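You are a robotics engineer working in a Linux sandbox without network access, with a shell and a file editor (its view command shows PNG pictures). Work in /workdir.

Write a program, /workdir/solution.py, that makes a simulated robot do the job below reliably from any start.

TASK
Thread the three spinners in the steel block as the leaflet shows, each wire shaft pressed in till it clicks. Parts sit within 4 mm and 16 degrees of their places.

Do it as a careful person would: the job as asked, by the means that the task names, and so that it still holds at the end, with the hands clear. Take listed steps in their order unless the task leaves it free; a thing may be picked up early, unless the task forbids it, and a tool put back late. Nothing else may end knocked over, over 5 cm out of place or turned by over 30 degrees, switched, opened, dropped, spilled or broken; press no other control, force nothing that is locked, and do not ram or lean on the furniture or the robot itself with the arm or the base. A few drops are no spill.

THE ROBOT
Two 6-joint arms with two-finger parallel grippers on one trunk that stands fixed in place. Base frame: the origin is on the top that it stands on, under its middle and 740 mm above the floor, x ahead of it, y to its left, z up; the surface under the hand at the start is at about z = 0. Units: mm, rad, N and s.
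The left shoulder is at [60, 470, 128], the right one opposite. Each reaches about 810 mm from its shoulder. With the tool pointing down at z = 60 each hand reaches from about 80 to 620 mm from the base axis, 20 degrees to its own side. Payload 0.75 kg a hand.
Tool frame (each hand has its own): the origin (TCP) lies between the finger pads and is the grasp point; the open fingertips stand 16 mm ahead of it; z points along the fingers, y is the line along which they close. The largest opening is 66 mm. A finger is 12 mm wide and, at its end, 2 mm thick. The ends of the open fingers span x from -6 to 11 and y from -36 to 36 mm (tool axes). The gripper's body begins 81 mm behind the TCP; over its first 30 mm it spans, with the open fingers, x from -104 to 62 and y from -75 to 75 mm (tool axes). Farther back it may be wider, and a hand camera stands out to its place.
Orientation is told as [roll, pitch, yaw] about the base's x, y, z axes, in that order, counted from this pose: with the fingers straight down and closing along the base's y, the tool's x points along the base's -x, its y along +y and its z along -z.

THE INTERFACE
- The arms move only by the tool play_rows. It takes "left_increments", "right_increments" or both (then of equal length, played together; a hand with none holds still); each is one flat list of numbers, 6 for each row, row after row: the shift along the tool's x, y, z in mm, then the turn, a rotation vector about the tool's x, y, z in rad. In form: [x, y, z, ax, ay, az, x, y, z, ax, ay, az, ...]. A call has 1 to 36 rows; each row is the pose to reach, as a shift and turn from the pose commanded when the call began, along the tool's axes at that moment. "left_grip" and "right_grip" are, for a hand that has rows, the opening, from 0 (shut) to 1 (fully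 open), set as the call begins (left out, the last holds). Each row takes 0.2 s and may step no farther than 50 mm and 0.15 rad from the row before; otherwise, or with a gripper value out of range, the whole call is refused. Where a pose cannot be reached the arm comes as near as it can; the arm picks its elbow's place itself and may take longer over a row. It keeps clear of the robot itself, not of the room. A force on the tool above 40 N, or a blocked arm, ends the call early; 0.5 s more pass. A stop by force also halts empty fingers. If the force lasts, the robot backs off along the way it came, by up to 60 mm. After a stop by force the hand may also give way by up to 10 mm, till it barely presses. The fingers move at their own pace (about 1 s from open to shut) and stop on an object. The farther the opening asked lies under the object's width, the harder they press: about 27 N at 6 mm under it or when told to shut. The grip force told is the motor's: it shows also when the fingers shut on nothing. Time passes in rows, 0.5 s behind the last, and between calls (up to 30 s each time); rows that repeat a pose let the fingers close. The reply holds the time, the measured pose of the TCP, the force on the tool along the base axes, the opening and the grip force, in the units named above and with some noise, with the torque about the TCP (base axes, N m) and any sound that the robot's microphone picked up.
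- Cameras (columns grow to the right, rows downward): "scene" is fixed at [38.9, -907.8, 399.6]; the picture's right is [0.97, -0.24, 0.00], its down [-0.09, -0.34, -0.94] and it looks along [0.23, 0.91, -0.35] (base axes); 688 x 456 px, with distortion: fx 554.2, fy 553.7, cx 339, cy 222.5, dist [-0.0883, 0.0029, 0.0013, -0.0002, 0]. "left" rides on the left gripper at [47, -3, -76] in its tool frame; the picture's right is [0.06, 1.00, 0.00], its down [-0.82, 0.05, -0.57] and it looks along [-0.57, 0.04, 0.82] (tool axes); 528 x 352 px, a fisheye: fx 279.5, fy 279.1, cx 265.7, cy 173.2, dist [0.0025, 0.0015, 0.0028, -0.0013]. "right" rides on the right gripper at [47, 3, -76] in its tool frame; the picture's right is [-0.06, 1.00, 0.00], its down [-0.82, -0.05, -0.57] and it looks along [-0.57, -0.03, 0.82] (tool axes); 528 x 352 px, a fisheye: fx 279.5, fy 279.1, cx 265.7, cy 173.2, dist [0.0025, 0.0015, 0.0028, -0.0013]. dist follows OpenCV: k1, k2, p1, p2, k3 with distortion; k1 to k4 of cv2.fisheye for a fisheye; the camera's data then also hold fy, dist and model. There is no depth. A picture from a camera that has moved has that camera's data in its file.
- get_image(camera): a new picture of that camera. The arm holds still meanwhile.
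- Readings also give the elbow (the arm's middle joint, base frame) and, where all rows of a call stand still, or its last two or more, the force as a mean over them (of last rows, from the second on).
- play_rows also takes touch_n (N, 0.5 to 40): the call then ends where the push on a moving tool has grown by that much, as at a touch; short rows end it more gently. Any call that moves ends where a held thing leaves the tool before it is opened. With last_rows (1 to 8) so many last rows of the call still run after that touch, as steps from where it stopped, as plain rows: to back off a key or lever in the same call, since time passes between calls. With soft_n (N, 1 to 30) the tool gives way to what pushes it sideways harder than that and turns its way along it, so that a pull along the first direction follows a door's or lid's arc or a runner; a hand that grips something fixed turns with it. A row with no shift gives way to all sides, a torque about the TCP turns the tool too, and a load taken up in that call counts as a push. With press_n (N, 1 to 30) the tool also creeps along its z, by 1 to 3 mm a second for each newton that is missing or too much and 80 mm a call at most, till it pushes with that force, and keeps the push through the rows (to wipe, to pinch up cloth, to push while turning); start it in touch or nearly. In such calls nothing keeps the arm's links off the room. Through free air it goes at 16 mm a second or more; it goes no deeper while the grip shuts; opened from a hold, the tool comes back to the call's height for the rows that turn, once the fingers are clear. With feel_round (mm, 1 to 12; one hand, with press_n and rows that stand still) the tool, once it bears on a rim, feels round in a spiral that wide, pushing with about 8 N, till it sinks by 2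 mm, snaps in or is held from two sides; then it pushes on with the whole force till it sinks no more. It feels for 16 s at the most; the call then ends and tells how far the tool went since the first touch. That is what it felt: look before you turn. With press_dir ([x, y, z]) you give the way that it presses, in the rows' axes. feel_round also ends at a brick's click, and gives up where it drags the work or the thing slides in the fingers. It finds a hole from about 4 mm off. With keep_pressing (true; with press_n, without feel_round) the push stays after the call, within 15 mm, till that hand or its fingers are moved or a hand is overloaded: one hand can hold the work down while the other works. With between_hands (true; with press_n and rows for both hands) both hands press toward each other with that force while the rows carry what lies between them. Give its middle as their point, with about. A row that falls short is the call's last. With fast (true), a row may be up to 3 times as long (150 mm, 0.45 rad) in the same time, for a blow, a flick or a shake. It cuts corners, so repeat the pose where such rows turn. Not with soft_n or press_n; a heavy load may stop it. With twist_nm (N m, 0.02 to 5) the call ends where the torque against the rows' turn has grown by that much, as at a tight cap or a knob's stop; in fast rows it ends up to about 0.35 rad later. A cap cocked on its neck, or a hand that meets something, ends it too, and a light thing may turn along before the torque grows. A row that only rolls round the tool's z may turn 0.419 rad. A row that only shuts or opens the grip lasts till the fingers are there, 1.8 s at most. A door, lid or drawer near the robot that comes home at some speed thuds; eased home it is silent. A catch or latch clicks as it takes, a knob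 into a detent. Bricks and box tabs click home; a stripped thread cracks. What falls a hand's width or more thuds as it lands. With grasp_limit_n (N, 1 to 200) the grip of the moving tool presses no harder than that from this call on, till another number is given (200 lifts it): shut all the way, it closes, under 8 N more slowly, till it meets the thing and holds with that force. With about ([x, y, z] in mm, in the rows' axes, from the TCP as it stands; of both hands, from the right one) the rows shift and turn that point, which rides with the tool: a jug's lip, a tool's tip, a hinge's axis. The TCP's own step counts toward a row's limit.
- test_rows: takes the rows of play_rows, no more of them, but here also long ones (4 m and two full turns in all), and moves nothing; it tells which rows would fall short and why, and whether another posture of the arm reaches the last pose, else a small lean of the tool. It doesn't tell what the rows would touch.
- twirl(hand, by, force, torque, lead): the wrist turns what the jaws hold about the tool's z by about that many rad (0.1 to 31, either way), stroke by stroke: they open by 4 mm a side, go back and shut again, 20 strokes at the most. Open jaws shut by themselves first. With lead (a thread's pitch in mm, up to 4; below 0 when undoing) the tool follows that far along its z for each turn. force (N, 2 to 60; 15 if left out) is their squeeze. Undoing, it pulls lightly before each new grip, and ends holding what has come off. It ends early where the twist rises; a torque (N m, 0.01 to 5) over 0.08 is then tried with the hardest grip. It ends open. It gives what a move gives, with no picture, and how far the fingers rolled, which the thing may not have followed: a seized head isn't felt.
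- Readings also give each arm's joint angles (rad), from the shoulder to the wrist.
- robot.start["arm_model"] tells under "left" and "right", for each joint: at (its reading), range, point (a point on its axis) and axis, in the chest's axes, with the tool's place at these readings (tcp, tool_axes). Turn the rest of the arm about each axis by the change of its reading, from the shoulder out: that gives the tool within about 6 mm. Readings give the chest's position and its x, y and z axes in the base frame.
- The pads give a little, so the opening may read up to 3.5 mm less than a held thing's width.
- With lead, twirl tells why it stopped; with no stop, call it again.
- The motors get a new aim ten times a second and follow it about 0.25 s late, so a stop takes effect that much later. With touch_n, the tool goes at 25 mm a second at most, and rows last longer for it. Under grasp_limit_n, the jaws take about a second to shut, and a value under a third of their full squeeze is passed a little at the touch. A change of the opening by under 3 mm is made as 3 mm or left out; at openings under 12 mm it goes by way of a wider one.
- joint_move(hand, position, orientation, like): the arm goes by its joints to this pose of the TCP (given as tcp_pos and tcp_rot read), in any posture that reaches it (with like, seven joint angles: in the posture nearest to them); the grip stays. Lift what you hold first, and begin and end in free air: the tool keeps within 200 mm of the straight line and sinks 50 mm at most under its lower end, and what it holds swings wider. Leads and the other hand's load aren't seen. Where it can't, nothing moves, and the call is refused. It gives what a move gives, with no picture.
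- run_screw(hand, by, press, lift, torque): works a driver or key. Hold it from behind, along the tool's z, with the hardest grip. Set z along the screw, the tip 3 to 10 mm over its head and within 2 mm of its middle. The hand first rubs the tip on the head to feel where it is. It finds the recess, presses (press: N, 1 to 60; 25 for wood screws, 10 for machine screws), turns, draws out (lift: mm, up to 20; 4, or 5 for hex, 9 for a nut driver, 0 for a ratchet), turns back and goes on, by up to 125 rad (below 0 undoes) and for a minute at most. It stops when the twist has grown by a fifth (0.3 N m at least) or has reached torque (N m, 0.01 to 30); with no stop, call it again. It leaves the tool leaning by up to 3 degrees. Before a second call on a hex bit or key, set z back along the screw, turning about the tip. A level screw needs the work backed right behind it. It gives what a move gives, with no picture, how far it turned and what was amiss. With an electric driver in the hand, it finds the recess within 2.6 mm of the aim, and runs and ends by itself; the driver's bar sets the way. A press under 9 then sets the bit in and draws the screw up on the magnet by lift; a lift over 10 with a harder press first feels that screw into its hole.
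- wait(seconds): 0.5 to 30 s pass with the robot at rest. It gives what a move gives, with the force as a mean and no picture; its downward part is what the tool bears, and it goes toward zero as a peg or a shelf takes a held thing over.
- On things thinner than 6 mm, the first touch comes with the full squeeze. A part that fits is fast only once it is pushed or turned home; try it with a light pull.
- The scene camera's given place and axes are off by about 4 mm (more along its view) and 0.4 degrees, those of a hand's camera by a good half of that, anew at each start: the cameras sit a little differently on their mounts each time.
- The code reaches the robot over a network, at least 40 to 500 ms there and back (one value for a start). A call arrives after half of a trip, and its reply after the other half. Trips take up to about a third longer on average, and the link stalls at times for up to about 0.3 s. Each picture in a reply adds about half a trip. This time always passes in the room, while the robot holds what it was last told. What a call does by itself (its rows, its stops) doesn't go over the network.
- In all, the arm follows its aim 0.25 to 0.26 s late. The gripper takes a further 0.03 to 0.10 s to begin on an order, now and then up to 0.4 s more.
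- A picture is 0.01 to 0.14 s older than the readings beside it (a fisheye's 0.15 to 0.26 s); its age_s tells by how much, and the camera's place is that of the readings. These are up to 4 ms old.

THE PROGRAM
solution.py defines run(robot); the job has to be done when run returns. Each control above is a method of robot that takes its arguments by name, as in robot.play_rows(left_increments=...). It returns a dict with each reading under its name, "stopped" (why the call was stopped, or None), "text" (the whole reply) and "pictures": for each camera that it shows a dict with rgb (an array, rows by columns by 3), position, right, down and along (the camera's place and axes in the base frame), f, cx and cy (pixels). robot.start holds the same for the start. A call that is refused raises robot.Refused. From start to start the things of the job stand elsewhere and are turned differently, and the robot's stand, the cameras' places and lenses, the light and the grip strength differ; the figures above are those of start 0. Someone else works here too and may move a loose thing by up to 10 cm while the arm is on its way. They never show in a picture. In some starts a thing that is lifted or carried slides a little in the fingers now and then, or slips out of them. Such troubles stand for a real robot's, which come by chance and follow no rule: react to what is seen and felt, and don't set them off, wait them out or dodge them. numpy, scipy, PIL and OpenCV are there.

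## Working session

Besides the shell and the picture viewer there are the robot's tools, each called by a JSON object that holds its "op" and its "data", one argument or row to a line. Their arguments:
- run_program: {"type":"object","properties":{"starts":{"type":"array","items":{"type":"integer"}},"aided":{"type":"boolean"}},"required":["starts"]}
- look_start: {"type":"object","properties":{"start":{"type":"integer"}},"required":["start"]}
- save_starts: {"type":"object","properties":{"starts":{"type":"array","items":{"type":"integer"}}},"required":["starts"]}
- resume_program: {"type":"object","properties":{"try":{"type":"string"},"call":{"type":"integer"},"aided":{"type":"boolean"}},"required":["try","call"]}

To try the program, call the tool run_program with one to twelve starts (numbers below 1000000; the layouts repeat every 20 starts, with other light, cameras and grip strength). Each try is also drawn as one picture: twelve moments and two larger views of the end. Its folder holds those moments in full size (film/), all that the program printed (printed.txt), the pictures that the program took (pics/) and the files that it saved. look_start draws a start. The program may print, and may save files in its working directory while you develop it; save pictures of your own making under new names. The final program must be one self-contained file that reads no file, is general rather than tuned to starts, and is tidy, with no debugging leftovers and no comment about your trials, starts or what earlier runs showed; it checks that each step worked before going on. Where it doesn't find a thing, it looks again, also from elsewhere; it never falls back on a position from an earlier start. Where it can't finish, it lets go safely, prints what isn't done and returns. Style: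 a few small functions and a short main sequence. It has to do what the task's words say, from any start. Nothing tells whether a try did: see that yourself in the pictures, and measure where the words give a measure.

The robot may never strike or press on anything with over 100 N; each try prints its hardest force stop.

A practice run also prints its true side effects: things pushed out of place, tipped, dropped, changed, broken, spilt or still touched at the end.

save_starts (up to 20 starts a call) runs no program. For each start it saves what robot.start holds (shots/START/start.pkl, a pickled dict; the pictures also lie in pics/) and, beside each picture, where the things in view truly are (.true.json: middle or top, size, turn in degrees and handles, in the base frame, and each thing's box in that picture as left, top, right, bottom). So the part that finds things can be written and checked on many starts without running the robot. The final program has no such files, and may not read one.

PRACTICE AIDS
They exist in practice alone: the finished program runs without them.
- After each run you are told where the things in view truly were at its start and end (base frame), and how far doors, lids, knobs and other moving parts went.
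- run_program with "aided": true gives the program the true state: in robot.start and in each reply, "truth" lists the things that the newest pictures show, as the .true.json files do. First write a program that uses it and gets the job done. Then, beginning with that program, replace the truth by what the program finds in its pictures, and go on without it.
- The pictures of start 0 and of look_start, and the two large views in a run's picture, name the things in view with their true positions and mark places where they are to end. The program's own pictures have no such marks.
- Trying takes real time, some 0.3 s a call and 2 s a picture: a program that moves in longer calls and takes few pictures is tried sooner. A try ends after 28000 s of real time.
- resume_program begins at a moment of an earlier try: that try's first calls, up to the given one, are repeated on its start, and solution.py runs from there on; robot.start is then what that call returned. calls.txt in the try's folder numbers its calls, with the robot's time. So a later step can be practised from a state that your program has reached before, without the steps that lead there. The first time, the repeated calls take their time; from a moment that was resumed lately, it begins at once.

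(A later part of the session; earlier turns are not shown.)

{"op": "run_program", "data": {
  "starts": [172,170,166,173,167,169,174,161,162,163,168,171],
  "aided": true
}}

```text
start 172: the program ran to its end; ended at 2648 s after 1086 calls; force stops 0; side effects: none; picture: runs/042_start172/film.png
truly, at the start (base frame, mm): steel threading block middle [281.0, 22.0, 11.0], turned 123.0 degrees; spinner skirt middle [222.0, 285.0, 36.0], turned -79.0 degrees; brass bullet weight middle [178.0, 394.0, 25.0], turned 123.0 degrees; spinner bead middle [220.0, -295.0, 26.0], turned -91.0 degrees; spinner bead middle [221.0, -203.0, 26.0], turned -91.0 degrees; spinner blade middle [410.0, -198.0, 6.0], turned -171.0 degrees; spinner bead middle [273.0, -227.0, 26.0], turned -91.0 degrees; spinner skirt middle [282.0, 263.0, 36.0], turned 156.0 degrees; brass bullet weight middle [334.0, 205.0, 25.0], turned 151.0 degrees; spinner bead middle [272.0, -273.0, 26.0], turned -91.0 degrees; spinner blade middle [339.0, -369.0, 5.0], turned 4.0 degrees; spinner bead middle [222.0, -157.0, 26.0], turned -91.0 degrees; spinner skirt middle [225.0, 375.0, 36.0], turned -24.0 degrees; brass bullet weight middle [386.0, 356.0, 7.0], turned -91.0 degrees; spinner bead middle [274.0, -181.0, 26.0], turned -91.0 degrees; spinner blade middle [261.0, -329.0, 9.0], turned -55.0 degrees
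truly, at the end (base frame, mm): steel threading block middle [281.0, 22.0, 11.0], turned 123.0 degrees; spinner skirt middle [332.0, -58.0, 53.0], turned 110.0 degrees; brass bullet weight middle [231.0, 102.0, 90.0], turned 170.0 degrees; spinner bead middle [333.0, -58.0, 109.0], turned 107.0 degrees; spinner bead middle [333.0, -58.0, 121.0], turned 47.0 degrees; spinner blade middle [331.0, -47.0, 116.0], turned 7.0 degrees; spinner bead middle [332.0, -57.0, 145.0], turned 79.0 degrees; spinner skirt middle [281.0, 22.0, 53.0], turned 151.0 degrees; brass bullet weight middle [281.0, 23.0, 90.0], turned -153.0 degrees; spinner bead middle [281.0, 22.0, 109.0], turned -62.0 degrees; spinner blade middle [279.0, 33.0, 104.0], turned 12.0 degrees; spinner bead middle [281.0, 23.0, 133.0], turned 6.0 degrees; spinner skirt middle [230.0, 102.0, 53.0], turned 87.0 degrees; brass bullet weight middle [332.0, -57.0, 90.0], turned -169.0 degrees; spinner bead middle [231.0, 102.0, 109.0], turned -23.0 degrees; spinner blade middle [229.0, 113.0, 104.0], turned 5.0 degrees
Trouble: the brass weight is not where it was
The three spinners are threaded.

start 170: the program ran to its end; ended at 2850 s after 1133 calls; force stops 0; side effects: none; picture: runs/042_start170/film.png
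truly, at the start (base frame, mm): steel threading block middle [393.0, 45.0, 11.0], turned 74.0 degrees; spinner skirt middle [311.0, 467.0, 12.0], turned -165.0 degrees; brass bullet weight middle [344.0, 353.0, 25.0], turned -73.0 degrees; spinner bead middle [271.0, -297.0, 26.0], turned -87.0 degrees; spinner bead middle [266.0, -205.0, 26.0], turned -87.0 degrees; spinner blade middle [482.0, -229.0, 8.0], turned -11.0 degrees; spinner bead middle [319.0, -226.0, 26.0], turned -87.0 degrees; spinner skirt middle [297.0, 279.0, 36.0], turned -83.0 degrees; brass bullet weight middle [473.0, 213.0, 25.0], turned -85.0 degrees; spinner bead middle [321.0, -272.0, 26.0], turned -87.0 degrees; spinner blade middle [418.0, -324.0, 9.0], turned -68.0 degrees; spinner bead middle [264.0, -159.0, 26.0], turned -87.0 degrees; spinner skirt middle [389.0, 263.0, 36.0], turned -144.0 degrees; brass bullet weight middle [389.0, 356.0, 25.0], turned -40.0 degrees; spinner bead middle [317.0, -180.0, 26.0], turned -87.0 degrees; spinner blade middle [462.0, -186.0, 9.0], turned 119.0 degrees
truly, at the end (base frame, mm): steel threading block middle [393.0, 45.0, 11.0], turned 74.0 degrees; spinner skirt middle [367.0, -46.0, 53.0], turned 20.0 degrees; brass bullet weight middle [421.0, 136.0, 90.0], turned 129.0 degrees; spinner bead middle [420.0, 136.0, 133.0], turned -108.0 degrees; spinner bead middle [366.0, -47.0, 121.0], turned 81.0 degrees; spinner blade middle [373.0, -38.0, 116.0], turned -38.0 degrees; spinner bead middle [393.0, 45.0, 133.0], turned -111.0 degrees; spinner skirt middle [393.0, 45.0, 53.0], turned -23.0 degrees; brass bullet weight middle [393.0, 44.0, 90.0], turned -131.0 degrees; spinner bead middle [393.0, 44.0, 109.0], turned -65.0 degrees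; spinner blade middle [427.0, 144.0, 104.0], turned -41.0 degrees; spinner bead middle [366.0, -46.0, 145.0], turned 79.0 degrees; spinner skirt middle [420.0, 136.0, 53.0], turned -82.0 degrees; brass bullet weight middle [366.0, -46.0, 90.0], turned 90.0 degrees; spinner bead middle [421.0, 136.0, 109.0], turned -25.0 degrees; spinner blade middle [401.0, 52.0, 104.0], turned -46.0 degrees
The three spinners are threaded.

start 166: the program ran to its end; ended at 2667 s after 1086 calls; force stops 0; side effects: none; picture: runs/042_start166/film.png
truly, at the start (base frame, mm): steel threading block middle [250.0, -11.0, 11.0], turned 176.0 degrees; spinner skirt middle [310.0, 305.0, 41.0], turned -90.0 degrees; brass bullet weight middle [310.0, 219.0, 25.0], turned -109.0 degrees; spinner bead middle [153.0, -301.0, 26.0], turned -87.0 degrees; spinner bead middle [149.0, -209.0, 26.0], turned -87.0 degrees; spinner blade middle [282.0, -259.0, 17.0], turned -134.0 degrees; spinner bead middle [202.0, -230.0, 26.0], turned -87.0 degrees; spinner skirt middle [228.0, 478.0, 12.0], turned -42.0 degrees; brass bullet weight middle [446.0, 320.0, 7.0], turned -86.0 degrees; spinner bead middle [204.0, -275.0, 26.0], turned -87.0 degrees; spinner blade middle [259.0, -142.0, 17.0], turned -82.0 degrees; spinner bead middle [147.0, -163.0, 26.0], turned -87.0 degrees; spinner skirt middle [215.0, 239.0, 36.0], turned -10.0 degrees; brass bullet weight middle [400.0, 197.0, 13.0], turned -175.0 degrees; spinner bead middle [200.0, -184.0, 26.0], turned -87.0 degrees; spinner blade middle [203.0, -319.0, 17.0], turned -72.0 degrees
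truly, at the end (base frame, mm): steel threading block middle [250.0, -11.0, 11.0], turned 176.0 degrees; spinner skirt middle [345.0, -17.0, 53.0], turned 138.0 degrees; brass bullet weight middle [345.0, -17.0, 90.0], turned 56.0 degrees; spinner bead middle [155.0, -4.0, 133.0], turned -26.0 degrees; spinner bead middle [345.0, -17.0, 121.0], turned -79.0 degrees; spinner blade middle [335.0, -11.0, 116.0], turned 62.0 degrees; spinner bead middle [345.0, -17.0, 145.0], turned -68.0 degrees; spinner skirt middle [250.0, -10.0, 53.0], turned -141.0 degrees; brass bullet weight middle [250.0, -11.0, 90.0], turned 113.0 degrees; spinner bead middle [250.0, -11.0, 109.0], turned 25.0 degrees; spinner blade middle [240.0, -6.0, 104.0], turned 64.0 degrees; spinner bead middle [250.0, -10.0, 133.0], turned -37.0 degrees; spinner skirt middle [155.0, -4.0, 53.0], turned -157.0 degrees; brass bullet weight middle [155.0, -4.0, 90.0], turned 158.0 degrees; spinner bead middle [155.0, -5.0, 109.0], turned -29.0 degrees; spinner blade middle [146.0, 1.0, 104.0], turned 62.0 degrees
The three spinners are threaded.

start 173: the program did not end by itself; ended at 557 s after 255 calls; force stops 0; side effects: ws skirt20 is still touched; picture: runs/042_start173/film.png
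truly, at the start (base frame, mm): steel threading block middle [340.0, 44.0, 11.0], turned -23.0 degrees; spinner skirt middle [358.0, 306.0, 41.0], turned -81.0 degrees; brass bullet weight middle [268.0, 319.0, 25.0], turned 30.0 degrees; spinner bead middle [219.0, -272.0, 26.0], turned -78.0 degrees; spinner bead middle [199.0, -182.0, 26.0], turned -78.0 degrees; spinner blade middle [299.0, -235.0, 17.0], turned -134.0 degrees; spinner bead middle [255.0, -193.0, 26.0], turned -78.0 degrees; spinner skirt middle [385.0, 98.0, 12.0], turned 56.0 degrees; brass bullet weight middle [311.0, 271.0, 25.0], turned -5.0 degrees; spinner bead middle [264.0, -238.0, 26.0], turned -78.0 degrees; spinner blade middle [419.0, -164.0, 5.0], turned 109.0 degrees; spinner bead middle [189.0, -137.0, 26.0], turned -78.0 degrees; spinner skirt middle [322.0, 398.0, 36.0], turned -79.0 degrees; brass bullet weight middle [393.0, 349.0, 25.0], turned 165.0 degrees; spinner bead middle [245.0, -148.0, 26.0], turned -78.0 degrees; spinner blade middle [307.0, -82.0, 15.0], turned -48.0 degrees
truly, at the end (base frame, mm): steel threading block middle [340.0, 44.0, 11.0], turned -23.0 degrees; spinner skirt middle [359.0, 306.0, 41.0], turned -81.0 degrees; brass bullet weight middle [269.0, 319.0, 25.0], turned 30.0 degrees; spinner bead middle [219.0, -272.0, 26.0], turned -78.0 degrees; spinner bead middle [199.0, -182.0, 26.0], turned -78.0 degrees; spinner blade middle [299.0, -235.0, 17.0], turned -134.0 degrees; spinner bead middle [255.0, -193.0, 26.0], turned -78.0 degrees; spinner skirt middle [383.0, 102.0, 36.0], turned 56.0 degrees; brass bullet weight middle [312.0, 271.0, 25.0], turned -5.0 degrees; spinner bead middle [264.0, -238.0, 26.0], turned -78.0 degrees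; spinner blade middle [419.0, -164.0, 5.0], turned 109.0 degrees; spinner bead middle [189.0, -137.0, 26.0], turned -78.0 degrees; spinner skirt middle [428.0, 7.0, 53.0], turned 138.0 degrees; spinner bead middle [245.0, -148.0, 26.0], turned -78.0 degrees; spinner blade middle [307.0, -82.0, 15.0], turned -48.0 degrees; spinner bead middle [209.0, -227.0, 26.0], turned -78.0 degrees

start 167: the program ran to its end; ended at 2858 s after 1156 calls; force stops 0; side effects: none; picture: runs/042_start167/film.png
truly, at the start (base frame, mm): steel threading block middle [308.0, 54.0, 11.0], turned -165.0 degrees; spinner skirt middle [416.0, 314.0, 36.0], turned 83.0 degrees; brass bullet weight middle [362.0, 215.0, 25.0], turned 56.0 degrees; spinner bead middle [197.0, -255.0, 26.0], turned -117.0 degrees; spinner bead middle [238.0, -173.0, 26.0], turned -117.0 degrees; spinner blade middle [405.0, -298.0, 5.0], turned -29.0 degrees; spinner bead middle [274.0, -217.0, 26.0], turned -117.0 degrees; spinner skirt middle [340.0, 313.0, 36.0], turned 144.0 degrees; brass bullet weight middle [472.0, 419.0, 7.0], turned 14.0 degrees; spinner bead middle [254.0, -258.0, 26.0], turned -117.0 degrees; spinner blade middle [333.0, -222.0, 17.0], turned 130.0 degrees; spinner bead middle [259.0, -132.0, 26.0], turned -117.0 degrees; spinner skirt middle [354.0, 476.0, 12.0], turned -86.0 degrees; brass bullet weight middle [283.0, 221.0, 25.0], turned 175.0 degrees; spinner bead middle [295.0, -175.0, 26.0], turned -117.0 degrees; spinner blade middle [390.0, -185.0, 16.0], turned -30.0 degrees
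truly, at the end (base frame, mm): steel threading block middle [308.0, 54.0, 11.0], turned -165.0 degrees; spinner skirt middle [400.0, 79.0, 53.0], turned 94.0 degrees; brass bullet weight middle [308.0, 55.0, 90.0], turned -43.0 degrees; spinner bead middle [216.0, 30.0, 133.0], turned -174.0 degrees; spinner bead middle [401.0, 78.0, 121.0], turned -130.0 degrees; spinner blade middle [389.0, 80.0, 116.0], turned 83.0 degrees; spinner bead middle [400.0, 79.0, 145.0], turned -9.0 degrees; spinner skirt middle [309.0, 54.0, 53.0], turned 125.0 degrees; brass bullet weight middle [217.0, 30.0, 90.0], turned -62.0 degrees; spinner bead middle [309.0, 55.0, 109.0], turned 12.0 degrees; spinner blade middle [206.0, 31.0, 104.0], turned 84.0 degrees; spinner bead middle [308.0, 54.0, 133.0], turned -108.0 degrees; spinner skirt middle [217.0, 30.0, 53.0], turned -114.0 degrees; brass bullet weight middle [400.0, 78.0, 90.0], turned -155.0 degrees; spinner blade middle [298.0, 55.0, 104.0], turned 85.0 degrees; spinner bead middle [401.0, 78.0, 109.0], turned -136.0 degrees
The three spinners are threaded.

start 169: the program ran to its end; ended at 4681 s after 1940 calls; force stops 1, the hardest at 40 N; side effects: none; picture: runs/042_start169/film.png
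truly, at the start (base frame, mm): steel threading block middle [331.0, -10.0, 11.0], turned 166.0 degrees; spinner skirt middle [266.0, 299.0, 36.0], turned -100.0 degrees; brass bullet weight middle [303.0, 200.0, 25.0], turned 59.0 degrees; spinner bead middle [232.0, -376.0, 26.0], turned -96.0 degrees; spinner bead middle [241.0, -284.0, 26.0], turned -96.0 degrees; spinner blade middle [340.0, -329.0, 17.0], turned 2.0 degrees; spinner bead middle [290.0, -312.0, 26.0], turned -96.0 degrees; spinner skirt middle [350.0, 166.0, 41.0], turned -83.0 degrees; brass bullet weight middle [342.0, 354.0, 7.0], turned 177.0 degrees; spinner bead middle [286.0, -358.0, 26.0], turned -96.0 degrees; spinner blade middle [430.0, -370.0, 9.0], turned 58.0 degrees; spinner bead middle [246.0, -238.0, 26.0], turned -96.0 degrees; spinner skirt middle [378.0, 410.0, 12.0], turned -26.0 degrees; brass bullet weight middle [354.0, 287.0, 25.0], turned 12.0 degrees; spinner bead middle [295.0, -267.0, 26.0], turned -96.0 degrees; spinner blade middle [281.0, -387.0, 17.0], turned 143.0 degrees
truly, at the end (base frame, mm): steel threading block middle [331.0, -10.0, 11.0], turned 166.0 degrees; spinner skirt middle [423.0, -33.0, 53.0], turned 76.0 degrees; brass bullet weight middle [423.0, -34.0, 90.0], turned -32.0 degrees; spinner bead middle [205.0, -119.0, 7.0], turned 143.0 degrees; spinner bead middle [241.0, -285.0, 26.0], turned -96.0 degrees; spinner blade middle [340.0, -329.0, 17.0], turned 2.0 degrees; spinner bead middle [290.0, -313.0, 26.0], turned -96.0 degrees; spinner skirt middle [331.0, -10.0, 53.0], turned -47.0 degrees; brass bullet weight middle [239.0, 13.0, 90.0], turned 22.0 degrees; spinner bead middle [286.0, -358.0, 26.0], turned -96.0 degrees;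 spinner blade middle [430.0, -370.0, 9.0], turned 59.0 degrees; spinner bead middle [246.0, -239.0, 26.0], turned -96.0 degrees; spinner skirt middle [239.0, 13.0, 53.0], turned -52.0 degrees; brass bullet weight middle [331.0, -10.0, 90.0], turned 78.0 degrees; spinner bead middle [295.0, -267.0, 26.0], turned -96.0 degrees; spinner blade middle [281.0, -388.0, 17.0], turned 144.0 degrees
Trouble: stopped in row 3 (left hand): the force on the tool passed its limit at 40 N (the readings are from after the stop); the commanded pose is now the measured one
Trouble: the white bead does not go in
Trouble: the white bead is not where it was
Trouble: the white bead does not go in
Trouble: the white bead is not where it was
Trouble: the white bead does not go in
Trouble: the white bead does not go in
Trouble: the white bead does not go in
Not finished: given up after 7 attempts.
Missing at the purple label: white bead, purple bead, silver blade, red bead
Missing at the green label: yellow bead, gold blade, red bead
Missing at the orange label: black bead, gold blade, white bead

start 174: the program ran to its end; ended at 2861 s after 1198 calls; force stops 0; side effects: none; picture: runs/042_start174/film.png
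truly, at the start (base frame, mm): steel threading block middle [304.0, -25.0, 11.0], turned 165.0 degrees; spinner skirt middle [418.0, 287.0, 36.0], turned 25.0 degrees; brass bullet weight middle [331.0, 377.0, 7.0], turned 18.0 degrees; spinner bead middle [202.0, -287.0, 26.0], turned -116.0 degrees; spinner bead middle [243.0, -204.0, 26.0], turned -116.0 degrees; spinner blade middle [466.0, -210.0, 5.0], turned 116.0 degrees; spinner bead middle [280.0, -248.0, 26.0], turned -116.0 degrees; spinner skirt middle [322.0, 240.0, 36.0], turned 104.0 degrees; brass bullet weight middle [334.0, 162.0, 25.0], turned 63.0 degrees; spinner bead middle [259.0, -289.0, 26.0], turned -116.0 degrees; spinner blade middle [358.0, -329.0, 17.0], turned -174.0 degrees; spinner bead middle [264.0, -163.0, 26.0], turned -116.0 degrees; spinner skirt middle [421.0, 418.0, 12.0], turned -40.0 degrees; brass bullet weight middle [436.0, 186.0, 25.0], turned -107.0 degrees; spinner bead middle [300.0, -207.0, 26.0], turned -116.0 degrees; spinner blade middle [358.0, -171.0, 9.0], turned 108.0 degrees
truly, at the end (base frame, mm): steel threading block middle [304.0, -25.0, 11.0], turned 165.0 degrees; spinner skirt middle [396.0, -50.0, 53.0], turned 93.0 degrees; brass bullet weight middle [213.0, 0.0, 90.0], turned -175.0 degrees; spinner bead middle [396.0, -49.0, 109.0], turned -116.0 degrees; spinner bead middle [396.0, -49.0, 121.0], turned 177.0 degrees; spinner blade middle [387.0, -43.0, 116.0], turned 53.0 degrees; spinner bead middle [396.0, -50.0, 145.0], turned -134.0 degrees; spinner skirt middle [304.0, -25.0, 53.0], turned -20.0 degrees; brass bullet weight middle [396.0, -49.0, 90.0], turned -56.0 degrees; spinner bead middle [305.0, -25.0, 109.0], turned -152.0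 degrees; spinner blade middle [204.0, 7.0, 104.0], turned 46.0 degrees; spinner bead middle [304.0, -25.0, 133.0], turned 29.0 degrees; spinner skirt middle [212.0, 0.0, 53.0], turned -49.0 degrees; brass bullet weight middle [304.0, -25.0, 90.0], turned -70.0 degrees; spinner bead middle [213.0, 0.0, 109.0], turned -9.0 degrees; spinner blade middle [295.0, -18.0, 104.0], turned 53.0 degrees
Trouble: the fingers missed the gold blade
The three spinners are threaded.

start 161: the program ran to its end; ended at 2409 s after 1062 calls; force stops 0; side effects: none; picture: runs/042_start161/film.png
truly, at the start (base frame, mm): steel threading block middle [345.0, -17.0, 11.0], turned -66.0 degrees; spinner skirt middle [294.0, 195.0, 38.0], turned 72.0 degrees; brass bullet weight middle [270.0, 340.0, 25.0], turned 135.0 degrees; spinner bead middle [266.0, -394.0, 26.0], turned -68.0 degrees; spinner bead middle [232.0, -309.0, 26.0], turned -68.0 degrees; spinner blade middle [366.0, -393.0, 9.0], turned 51.0 degrees; spinner bead middle [289.0, -311.0, 26.0], turned -68.0 degrees; spinner skirt middle [373.0, 185.0, 36.0], turned -92.0 degrees; brass bullet weight middle [264.0, 243.0, 25.0], turned -78.0 degrees; spinner bead middle [306.0, -353.0, 26.0], turned -68.0 degrees; spinner blade middle [460.0, -356.0, 7.0], turned 113.0 degrees; spinner bead middle [214.0, -266.0, 26.0], turned -68.0 degrees; spinner skirt middle [396.0, 338.0, 36.0], turned -42.0 degrees; brass bullet weight middle [324.0, 276.0, 25.0], turned -171.0 degrees; spinner bead middle [271.0, -268.0, 26.0], turned -68.0 degrees; spinner blade middle [385.0, -197.0, 9.0], turned 111.0 degrees
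truly, at the end (base frame, mm): steel threading block middle [345.0, -17.0, 11.0], turned -66.0 degrees; spinner skirt middle [307.0, 70.0, 53.0], turned -20.0 degrees; brass bullet weight middle [306.0, 70.0, 90.0], turned 15.0 degrees; spinner bead middle [384.0, -104.0, 133.0], turned -5.0 degrees; spinner bead middle [307.0, 70.0, 121.0], turned 90.0 degrees; spinner blade middle [308.0, 59.0, 116.0], turned -174.0 degrees; spinner bead middle [345.0, -17.0, 133.0], turned -31.0 degrees; spinner skirt middle [345.0, -17.0, 53.0], turned 66.0 degrees; brass bullet weight middle [345.0, -17.0, 90.0], turned 54.0 degrees; spinner bead middle [345.0, -17.0, 109.0], turned 75.0 degrees; spinner blade middle [346.0, -28.0, 104.0], turned -175.0 degrees; spinner bead middle [307.0, 69.0, 145.0], turned -57.0 degrees; spinner skirt middle [383.0, -104.0, 53.0], turned 70.0 degrees; brass bullet weight middle [383.0, -104.0, 90.0], turned 117.0 degrees; spinner bead middle [383.0, -104.0, 109.0], turned 15.0 degrees; spinner blade middle [384.0, -115.0, 104.0], turned -177.0 degrees
The three spinners are threaded.

start 162: the program ran to its end; ended at 2497 s after 1083 calls; force stops 0; side effects: none; picture: runs/042_start162/film.png
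truly, at the start (base frame, mm): steel threading block middle [313.0, 48.0, 11.0], turned -23.0 degrees; spinner skirt middle [293.0, 269.0, 36.0], turned 6.0 degrees; brass bullet weight middle [252.0, 342.0, 25.0], turned -144.0 degrees; spinner bead middle [168.0, -346.0, 26.0], turned -80.0 degrees; spinner bead middle [151.0, -255.0, 26.0], turned -80.0 degrees; spinner blade middle [334.0, -238.0, 9.0], turned 99.0 degrees; spinner bead middle [206.0, -268.0, 26.0], turned -80.0 degrees; spinner skirt middle [359.0, 93.0, 12.0], turned 71.0 degrees; brass bullet weight middle [307.0, 401.0, 25.0], turned 108.0 degrees; spinner bead middle [215.0, -314.0, 26.0], turned -80.0 degrees; spinner blade middle [341.0, -295.0, 9.0], turned 152.0 degrees; spinner bead middle [143.0, -210.0, 26.0], turned -80.0 degrees; spinner skirt middle [226.0, 242.0, 36.0], turned 12.0 degrees; brass bullet weight middle [343.0, 398.0, 25.0], turned 19.0 degrees; spinner bead middle [198.0, -223.0, 26.0], turned -80.0 degrees; spinner blade middle [302.0, -108.0, 5.0], turned 171.0 degrees
truly, at the end (base frame, mm): steel threading block middle [313.0, 48.0, 11.0], turned -23.0 degrees; spinner skirt middle [226.0, 85.0, 53.0], turned 130.0 degrees; brass bullet weight middle [225.0, 85.0, 90.0], turned 96.0 degrees; spinner bead middle [226.0, 85.0, 109.0], turned 63.0 degrees; spinner bead middle [226.0, 86.0, 121.0], turned -28.0 degrees; spinner blade middle [234.0, 78.0, 116.0], turned -134.0 degrees; spinner bead middle [313.0, 48.0, 133.0], turned -126.0 degrees; spinner skirt middle [313.0, 48.0, 53.0], turned 116.0 degrees; brass bullet weight middle [313.0, 47.0, 90.0], turned 144.0 degrees; spinner bead middle [313.0, 47.0, 109.0], turned -99.0 degrees; spinner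 blade middle [321.0, 40.0, 104.0], turned -132.0 degrees; spinner bead middle [226.0, 85.0, 145.0], turned 40.0 degrees; spinner skirt middle [401.0, 10.0, 53.0], turned -147.0 degrees; brass bullet weight middle [400.0, 10.0, 90.0], turned 10.0 degrees; spinner bead middle [400.0, 10.0, 109.0], turned -29.0 degrees; spinner blade middle [409.0, 3.0, 104.0], turned -132.0 degrees
The three spinners are threaded.

start 163: the program ran to its end; ended at 2587 s after 1086 calls; force stops 0; side effects: none; picture: runs/042_start163/film.png
truly, at the start (base frame, mm): steel threading block middle [302.0, -6.0, 11.0], turned -135.0 degrees; spinner skirt middle [332.0, 230.0, 36.0], turned -129.0 degrees; brass bullet weight middle [385.0, 300.0, 25.0], turned -45.0 degrees; spinner bead middle [227.0, -322.0, 26.0], turned -85.0 degrees; spinner bead middle [220.0, -231.0, 26.0], turned -85.0 degrees; spinner blade middle [346.0, -216.0, 20.0], turned -65.0 degrees; spinner bead middle [274.0, -249.0, 26.0], turned -85.0 degrees; spinner skirt middle [407.0, 104.0, 12.0], turned -3.0 degrees; brass bullet weight middle [303.0, 295.0, 25.0], turned -44.0 degrees; spinner bead middle [277.0, -295.0, 26.0], turned -85.0 degrees; spinner blade middle [394.0, -266.0, 17.0], turned 15.0 degrees; spinner bead middle [216.0, -185.0, 26.0], turned -85.0 degrees; spinner skirt middle [310.0, 347.0, 36.0], turned -46.0 degrees; brass bullet weight middle [461.0, 246.0, 7.0], turned 87.0 degrees; spinner bead middle [270.0, -203.0, 26.0], turned -85.0 degrees; spinner blade middle [451.0, -163.0, 8.0], turned -6.0 degrees
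truly, at the end (base frame, mm): steel threading block middle [302.0, -6.0, 11.0], turned -135.0 degrees; spinner skirt middle [369.0, 61.0, 53.0], turned 17.0 degrees; brass bullet weight middle [302.0, -5.0, 90.0], turned 31.0 degrees; spinner bead middle [369.0, 62.0, 109.0], turned -78.0 degrees; spinner bead middle [369.0, 62.0, 121.0], turned -128.0 degrees; spinner blade middle [359.0, 57.0, 116.0], turned 112.0 degrees; spinner bead middle [302.0, -6.0, 133.0], turned -28.0 degrees; spinner skirt middle [302.0, -6.0, 53.0], turned 75.0 degrees; brass bullet weight middle [235.0, -73.0, 90.0], turned -119.0 degrees; spinner bead middle [302.0, -6.0, 109.0], turned -90.0 degrees; spinner blade middle [225.0, -78.0, 104.0], turned 113.0 degrees; spinner bead middle [368.0, 62.0, 145.0], turned -161.0 degrees; spinner skirt middle [235.0, -73.0, 53.0], turned -12.0 degrees; brass bullet weight middle [369.0, 62.0, 90.0], turned 144.0 degrees; spinner bead middle [235.0, -73.0, 109.0], turned 129.0 degrees; spinner blade middle [292.0, -10.0, 104.0], turned 110.0 degrees
The three spinners are threaded.

start 168: the program ran to its end; ended at 3362 s after 1388 calls; force stops 0; side effects: none; picture: runs/042_start168/film.png
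truly, at the start (base frame, mm): steel threading block middle [317.0, 50.0, 11.0], turned 13.0 degrees; spinner skirt middle [205.0, 333.0, 36.0], turned 21.0 degrees; brass bullet weight middle [225.0, 208.0, 25.0], turned 143.0 degrees; spinner bead middle [186.0, -357.0, 26.0], turned -67.0 degrees; spinner bead middle [150.0, -273.0, 26.0], turned -67.0 degrees; spinner blade middle [175.0, -112.0, 5.0], turned -133.0 degrees; spinner bead middle [207.0, -274.0, 26.0], turned -67.0 degrees; spinner skirt middle [276.0, 160.0, 36.0], turned -80.0 degrees; brass bullet weight middle [347.0, 198.0, 25.0], turned 102.0 degrees; spinner bead middle [225.0, -316.0, 26.0], turned -67.0 degrees; spinner blade middle [403.0, -327.0, 8.0], turned -34.0 degrees; spinner bead middle [133.0, -230.0, 26.0], turned -67.0 degrees; spinner skirt middle [288.0, 332.0, 36.0], turned -12.0 degrees; brass bullet weight middle [376.0, 131.0, 7.0], turned 6.0 degrees; spinner bead middle [190.0, -231.0, 26.0], turned -67.0 degrees; spinner blade middle [241.0, -131.0, 9.0], turned -136.0 degrees
truly, at the end (base frame, mm): steel threading block middle [316.0, 50.0, 11.0], turned 13.0 degrees; spinner skirt middle [224.0, 29.0, 53.0], turned 114.0 degrees; brass bullet weight middle [409.0, 70.0, 90.0], turned 127.0 degrees; spinner bead middle [409.0, 70.0, 133.0], turned -126.0 degrees; spinner bead middle [223.0, 29.0, 121.0], turned -73.0 degrees; spinner blade middle [235.0, 28.0, 116.0], turned -96.0 degrees; spinner bead middle [224.0, 29.0, 145.0], turned -20.0 degrees; spinner skirt middle [316.0, 50.0, 53.0], turned -149.0 degrees; brass bullet weight middle [317.0, 50.0, 90.0], turned 142.0 degrees; spinner bead middle [317.0, 49.0, 109.0], turned -20.0 degrees; spinner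 blade middle [327.0, 48.0, 104.0], turned -97.0 degrees; spinner bead middle [317.0, 50.0, 133.0], turned -68.0 degrees; spinner skirt middle [409.0, 71.0, 53.0], turned -25.0 degrees; brass bullet weight middle [223.0, 29.0, 90.0], turned 72.0 degrees; spinner bead middle [409.0, 70.0, 109.0], turned 5.0 degrees; spinner blade middle [420.0, 69.0, 104.0], turned -98.0 degrees
Trouble: stopped in row 9 (left hand): the held thing left the tool; the commanded pose is now the measured one
Trouble: stopped in row 9 (right hand): the held thing left the tool; the commanded pose is now the measured one
Trouble: something holds the hand back
The three spinners are threaded.

start 171: the program ran to its end; ended at 3296 s after 1263 calls; force stops 0; side effects: none; picture: runs/042_start171/film.png
truly, at the start (base frame, mm): steel threading block middle [259.0, -56.0, 11.0], turned -155.0 degrees; spinner skirt middle [135.0, 120.0, 12.0], turned 119.0 degrees; brass bullet weight middle [283.0, 147.0, 13.0], turned 64.0 degrees; spinner bead middle [254.0, -336.0, 26.0], turned -91.0 degrees; spinner bead middle [255.0, -244.0, 26.0], turned -91.0 degrees; spinner blade middle [360.0, -348.0, 17.0], turned 11.0 degrees; spinner bead middle [307.0, -267.0, 26.0], turned -91.0 degrees; spinner skirt middle [346.0, 202.0, 36.0], turned 14.0 degrees; brass bullet weight middle [243.0, 211.0, 25.0], turned -18.0 degrees; spinner bead middle [306.0, -313.0, 26.0], turned -91.0 degrees; spinner blade middle [246.0, -403.0, 5.0], turned -4.0 degrees; spinner bead middle [256.0, -198.0, 26.0], turned -91.0 degrees; spinner skirt middle [406.0, 435.0, 12.0], turned -178.0 degrees; brass bullet weight middle [249.0, 285.0, 25.0], turned -57.0 degrees; spinner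 bead middle [308.0, -221.0, 26.0], turned -91.0 degrees; spinner blade middle [348.0, -212.0, 17.0], turned 170.0 degrees
truly, at the end (base frame, mm): steel threading block middle [259.0, -56.0, 11.0], turned -155.0 degrees; spinner skirt middle [345.0, -16.0, 53.0], turned 170.0 degrees; brass bullet weight middle [259.0, -56.0, 90.0], turned -92.0 degrees; spinner bead middle [173.0, -97.0, 133.0], turned 150.0 degrees; spinner bead middle [345.0, -16.0, 121.0], turned 151.0 degrees; spinner blade middle [334.0, -17.0, 116.0], turned 94.0 degrees; spinner bead middle [345.0, -16.0, 145.0], turned 34.0 degrees; spinner skirt middle [259.0, -56.0, 53.0], turned 148.0 degrees; brass bullet weight middle [345.0, -17.0, 90.0], turned -141.0 degrees; spinner bead middle [260.0, -56.0, 109.0], turned -143.0 degrees; spinner blade middle [248.0, -57.0, 104.0], turned 95.0 degrees; spinner bead middle [259.0, -56.0, 133.0], turned -165.0 degrees; spinner skirt middle [173.0, -97.0, 53.0], turned 16.0 degrees; brass bullet weight middle [173.0, -97.0, 90.0], turned -180.0 degrees; spinner bead middle [173.0, -96.0, 109.0], turned 90.0 degrees; spinner blade middle [162.0, -98.0, 104.0], turned 96.0 degrees
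Trouble: something holds the hand back
Trouble: something holds the hand back
The three spinners are threaded.
```

```bash
cd /workdir; ls runs/042_start173; tail -n 12 runs/042_start173/log.txt | cut -c1-200; tail -n 5 runs/042_start173/calls.txt | cut -c1-200; cat runs/042_start173/printed.txt | tail -n 20; free -m; df -h /workdir | tail -n 1
```

```text
calls.txt
film
film.png
log.txt
pics
printed.txt
solution.py
  508    apart [ 2.5 -0.0] [-0.9 -0.3 -1.8]
  514   seated [ 0.6 -0.3  2.0] 13.7
  527   on station score 0.45 match 0.61 off [ 0.7 -0.2  1.7] tilt 0.9 heading 42.2 #23
  532 ===== green green skirt cpu 35 calls 242
  532  plan left green skirt at [365.1 114.5  18.5] tilt 103 cost 5.1 w15 op28 lean 90 slant 16 pad [ 2.5 12.5]
  541   sharpen green skirt score 0.51 match 0.64 moved [0.2 1.3 2.0] turned 2.0 tilt 103.0 low 3.0 #24
  541   replanned left green skirt at [365.5 116.1  20.6] tilt 103 cost 4.3 w15 op28 lean 90 slant 16 pad [ 2.5 12.5]
  554   shut 13.7 off [0.2 0.2 2.4] [-0.1  0.2 -0.2]
  554   in hand y -0.2 #25
  556    loose score 0.58 match 0.72 moved [-1.0  0.2 -0.7] turned [0.0 3.7 0.2] 
  556   held score 0.53 match 0.66 moved [-0.8  0.1 -0.7] turned [ 0.0  0.0 -0.4] y 0.13 lean 90 op 13.7 #26
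  556   descent cost 0.4 heading 78 above 3
251 550.1 s play_rows
252 551.9 s play_rows
253 553.9 s play_rows
254 556.4 s play_rows
255 556.8 s get_image
               total        used        free      shared  buff/cache   available
Mem:            3984         309        3732          13         134        3675
Swap:              0           0           0
/dev/vda        252G  6.3G   75G   8% /
```

```bash
cd /workdir && python3 dev/summ.py 042_start169 | cut -c1-330; grep -B8 '!!!!! stopped' runs/042_start169/log.txt | cut -c1-180
```

```text
## 042_start169
  129 purple steel wire      S.34#0(l45) h.34 h.45 T.63 x in O.35[-0.2 ]#5
  243 green steel wire       S.32#6(l45) h.39 h.36 T.65 x in O.29[-0.4 ]#11
  343 orange steel wire      S.32#12(l45) h.33 h.45 T.80 x in <stopped in row 3 (left hand):> !!stopped in row 3 (left
       O.33[0.0 ]#17
  607 purple purple skirt    S.49#18(l50) h.39 h.55 T.30 x in O.49[2.7 ]#23
  738 green green skirt      S.55#24(l40) h.61 h.51 T.30 x in O.47[1.7 ]#29
  860 orange orange skirt    S.58#30(l100) h.58 h.41 T.30 x in O.47[0.9 ]#35
  983 purple brass weight    S.56#36(l40) h.59 h.63 T.30 x in O.64[2.5 ]#41
 1093 green brass weight     S.47#42(l30) h.39 h.66 T.30 x in O.69[1.5 ]#47
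 1204 orange brass weight    S.47#48(l80) h.54 h.42 T.30 x in O.55[0.9 ]#53
 1306 purple white bead      S.35#54 S.31#55(r20) h.36J T.30 xxx T.30 xxx T.30 xxxx T.30 xxxxx !!the white bead does not
       O.21[3.2 ]#81 O.40[68.8 ]#82 S.15#83 S.14#84 S.14#85 !!the white bead is not
       O.09[-4.0 ]#86 O.32[39.3 ]#87 S.57#88(r20) h.24J T.30 xxx T.30 xxx T.30 xxxx T.30 xxxxx !!the white bead does not
       O.09[-4.5 ]#114 O.30[59.7 ]#115 S.32#116 S.22#117 S.25#118(r20) S.31#119 !!the white bead is not
       O.18[0.5 ]#120 O.30[39.1 ]#121 S.60#122(r20) h.22 h.28 T.30 xxx T.30 xxx T.30 xJ T.30 xxxxwJ !!the white bead does not
       O.15[-2.0 ]#144 O.34[67.7 ]#145 S.37#146(r20) h.05 h.11 T.30 xxJJ T.30 xwJ T.30 xwJ T.30 xwJ !!the white bead does not
       O.16[-2.2 ]#162 O.33[67.6 ]#163 S.56#164(r20) h.31J T.30 xwxwxw T.20 xwxwxw T.30 xwxwxwxw T.20 xwxwxwxwxw !!the white bead does not
      
  420   seated [-0.3  0.6  0.4] 6.3
  422    push 4 [ 0.0  0.0 -0.1] [ 0.0  0.0 -0.0] F [ 1.6  6.8 10.4] raw 13 False
  423    push 7 [ 0.0  0.0 -0.2] [-0.2  0.2  0.3] F [ 1.1 11.7 13.7] raw 18 False
  425    push 10 [-0.1 -0.0 -0.4] [-0.3  0.4  0.4] F [ 2.0  5.4 18.5] raw 19 False
  426    push 13 [-0.0 -0.0 -0.5] [-0.3  0.5  0.5] F [ 4.3  3.4 22.9] raw 24 False
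  428    push 16 [-0.5 -0.4 -1.4] [-0.5  0.8  0.6] F [ 7.5 -6.7 24.3] raw 26 False
  429    >> heard: snap
  429    >> stopped in row 3 (left hand): the force on the tool passed its limit at 40 N (the readings are from after the stop); the commanded pose is now the measured one
  433 !!!!! stopped in row 3 (left hand): the force on the tool passed its limit at 40 N (the readings are from after the stop); the commanded pose is now the measured one ['attemp
```

```bash
cd /workdir; wc -l src/*; cat build.sh; ls dev; free -m
```

```text
   121 src/10_kin.py
   111 src/20_cam.py
   175 src/30_hand.py
   107 src/40_calib.py
   185 src/50_room.py
   398 src/55_shapes.py
    17 src/58_recipe.py
    34 src/60_survey.py
   117 src/62_finding.py
    96 src/64_bench.py
   237 src/66_plan.py
   237 src/70_picking.py
   188 src/72_threading.py
   142 src/80_job.py
  2165 total
#!/bin/bash
# ./build.sh [devmain.py]  -> solution.py ; lines that end in #D are for development only
cd /workdir
if [ -n "$1" ]; then cat src/[0-8]*.py dev/devhook.py "$1" > solution.py; else cat src/[0-9]*.py | grep -v '#D$' > solution.py; fi
python3 -m py_compile solution.py && wc -l solution.py
anchors.pkl
ba.py
ba12.pkl
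base0.py
base1.py
bench0.pkl
bench1.pkl
bench10.pkl
bench11.pkl
bench2.pkl
bench3.pkl
bench4.pkl
bench5.pkl
bench6.pkl
bench7.pkl
bench8.pkl
bench9.pkl
cal.pkl
cal9.txt
cam.py
cols.pkl
dbg.py
devhook.py
dry.py
ent.py
fake.py
fix.pkl
found0.pkl
found1.pkl
found10.pkl
found11.pkl
found2.pkl
found3.pkl
found4.pkl
found5.pkl
found6.pkl
found7.pkl
found8.pkl
found9.pkl
inst.pkl
kin.py
lib.py
m1.py
m10.py
m2.py
m3.py
m4.py
m5.py
m6.py
m7.py
m8.py
m9.py
mont.py
pts.py
refine.py
resume.txt
room9.py
sfm_match.py
show.py
stop.py
sub.py
summ.py
sv.py
t1.py
t10.py
t11.py
t12.py
t13.py
t14.py
t15.py
t16.py
t17.py
t18.py
t19.py
t2.py
t20.py
t21.py
t22.py
t23.py
t24.py
t25.py
t26.py
t27.py
t28.py
t29.py
t3.py
t30.py
t31.py
t32.py
t33.py
t34.py
t4.py
t40.py
t41.py
t42.py
t43.py
t44.py
t45.py
t46.py
t47.py
t48.py
t4b.py
t5.py
t50.py
t51.py
t52.py
t53.py
t54.py
t55.py
t56.py
t57.py
t58.py
t59.py
t6.py
t60.py
t61.py
t62.py
t63.py
t64.py
t7.py
t70.py
t71.py
t72.py
t73.py
t74.py
t75.py
t76.py
t77.py
t78.py
t79.py
t8.py
t80.py
t81.py
t82.py
t9.py
truth.py
v1.py
v2.py
v3.py
v4.py
               total        used        free      shared  buff/cache   available
Mem:            3984         320        3717          13         142        3664
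Swap:              0           0           0
```

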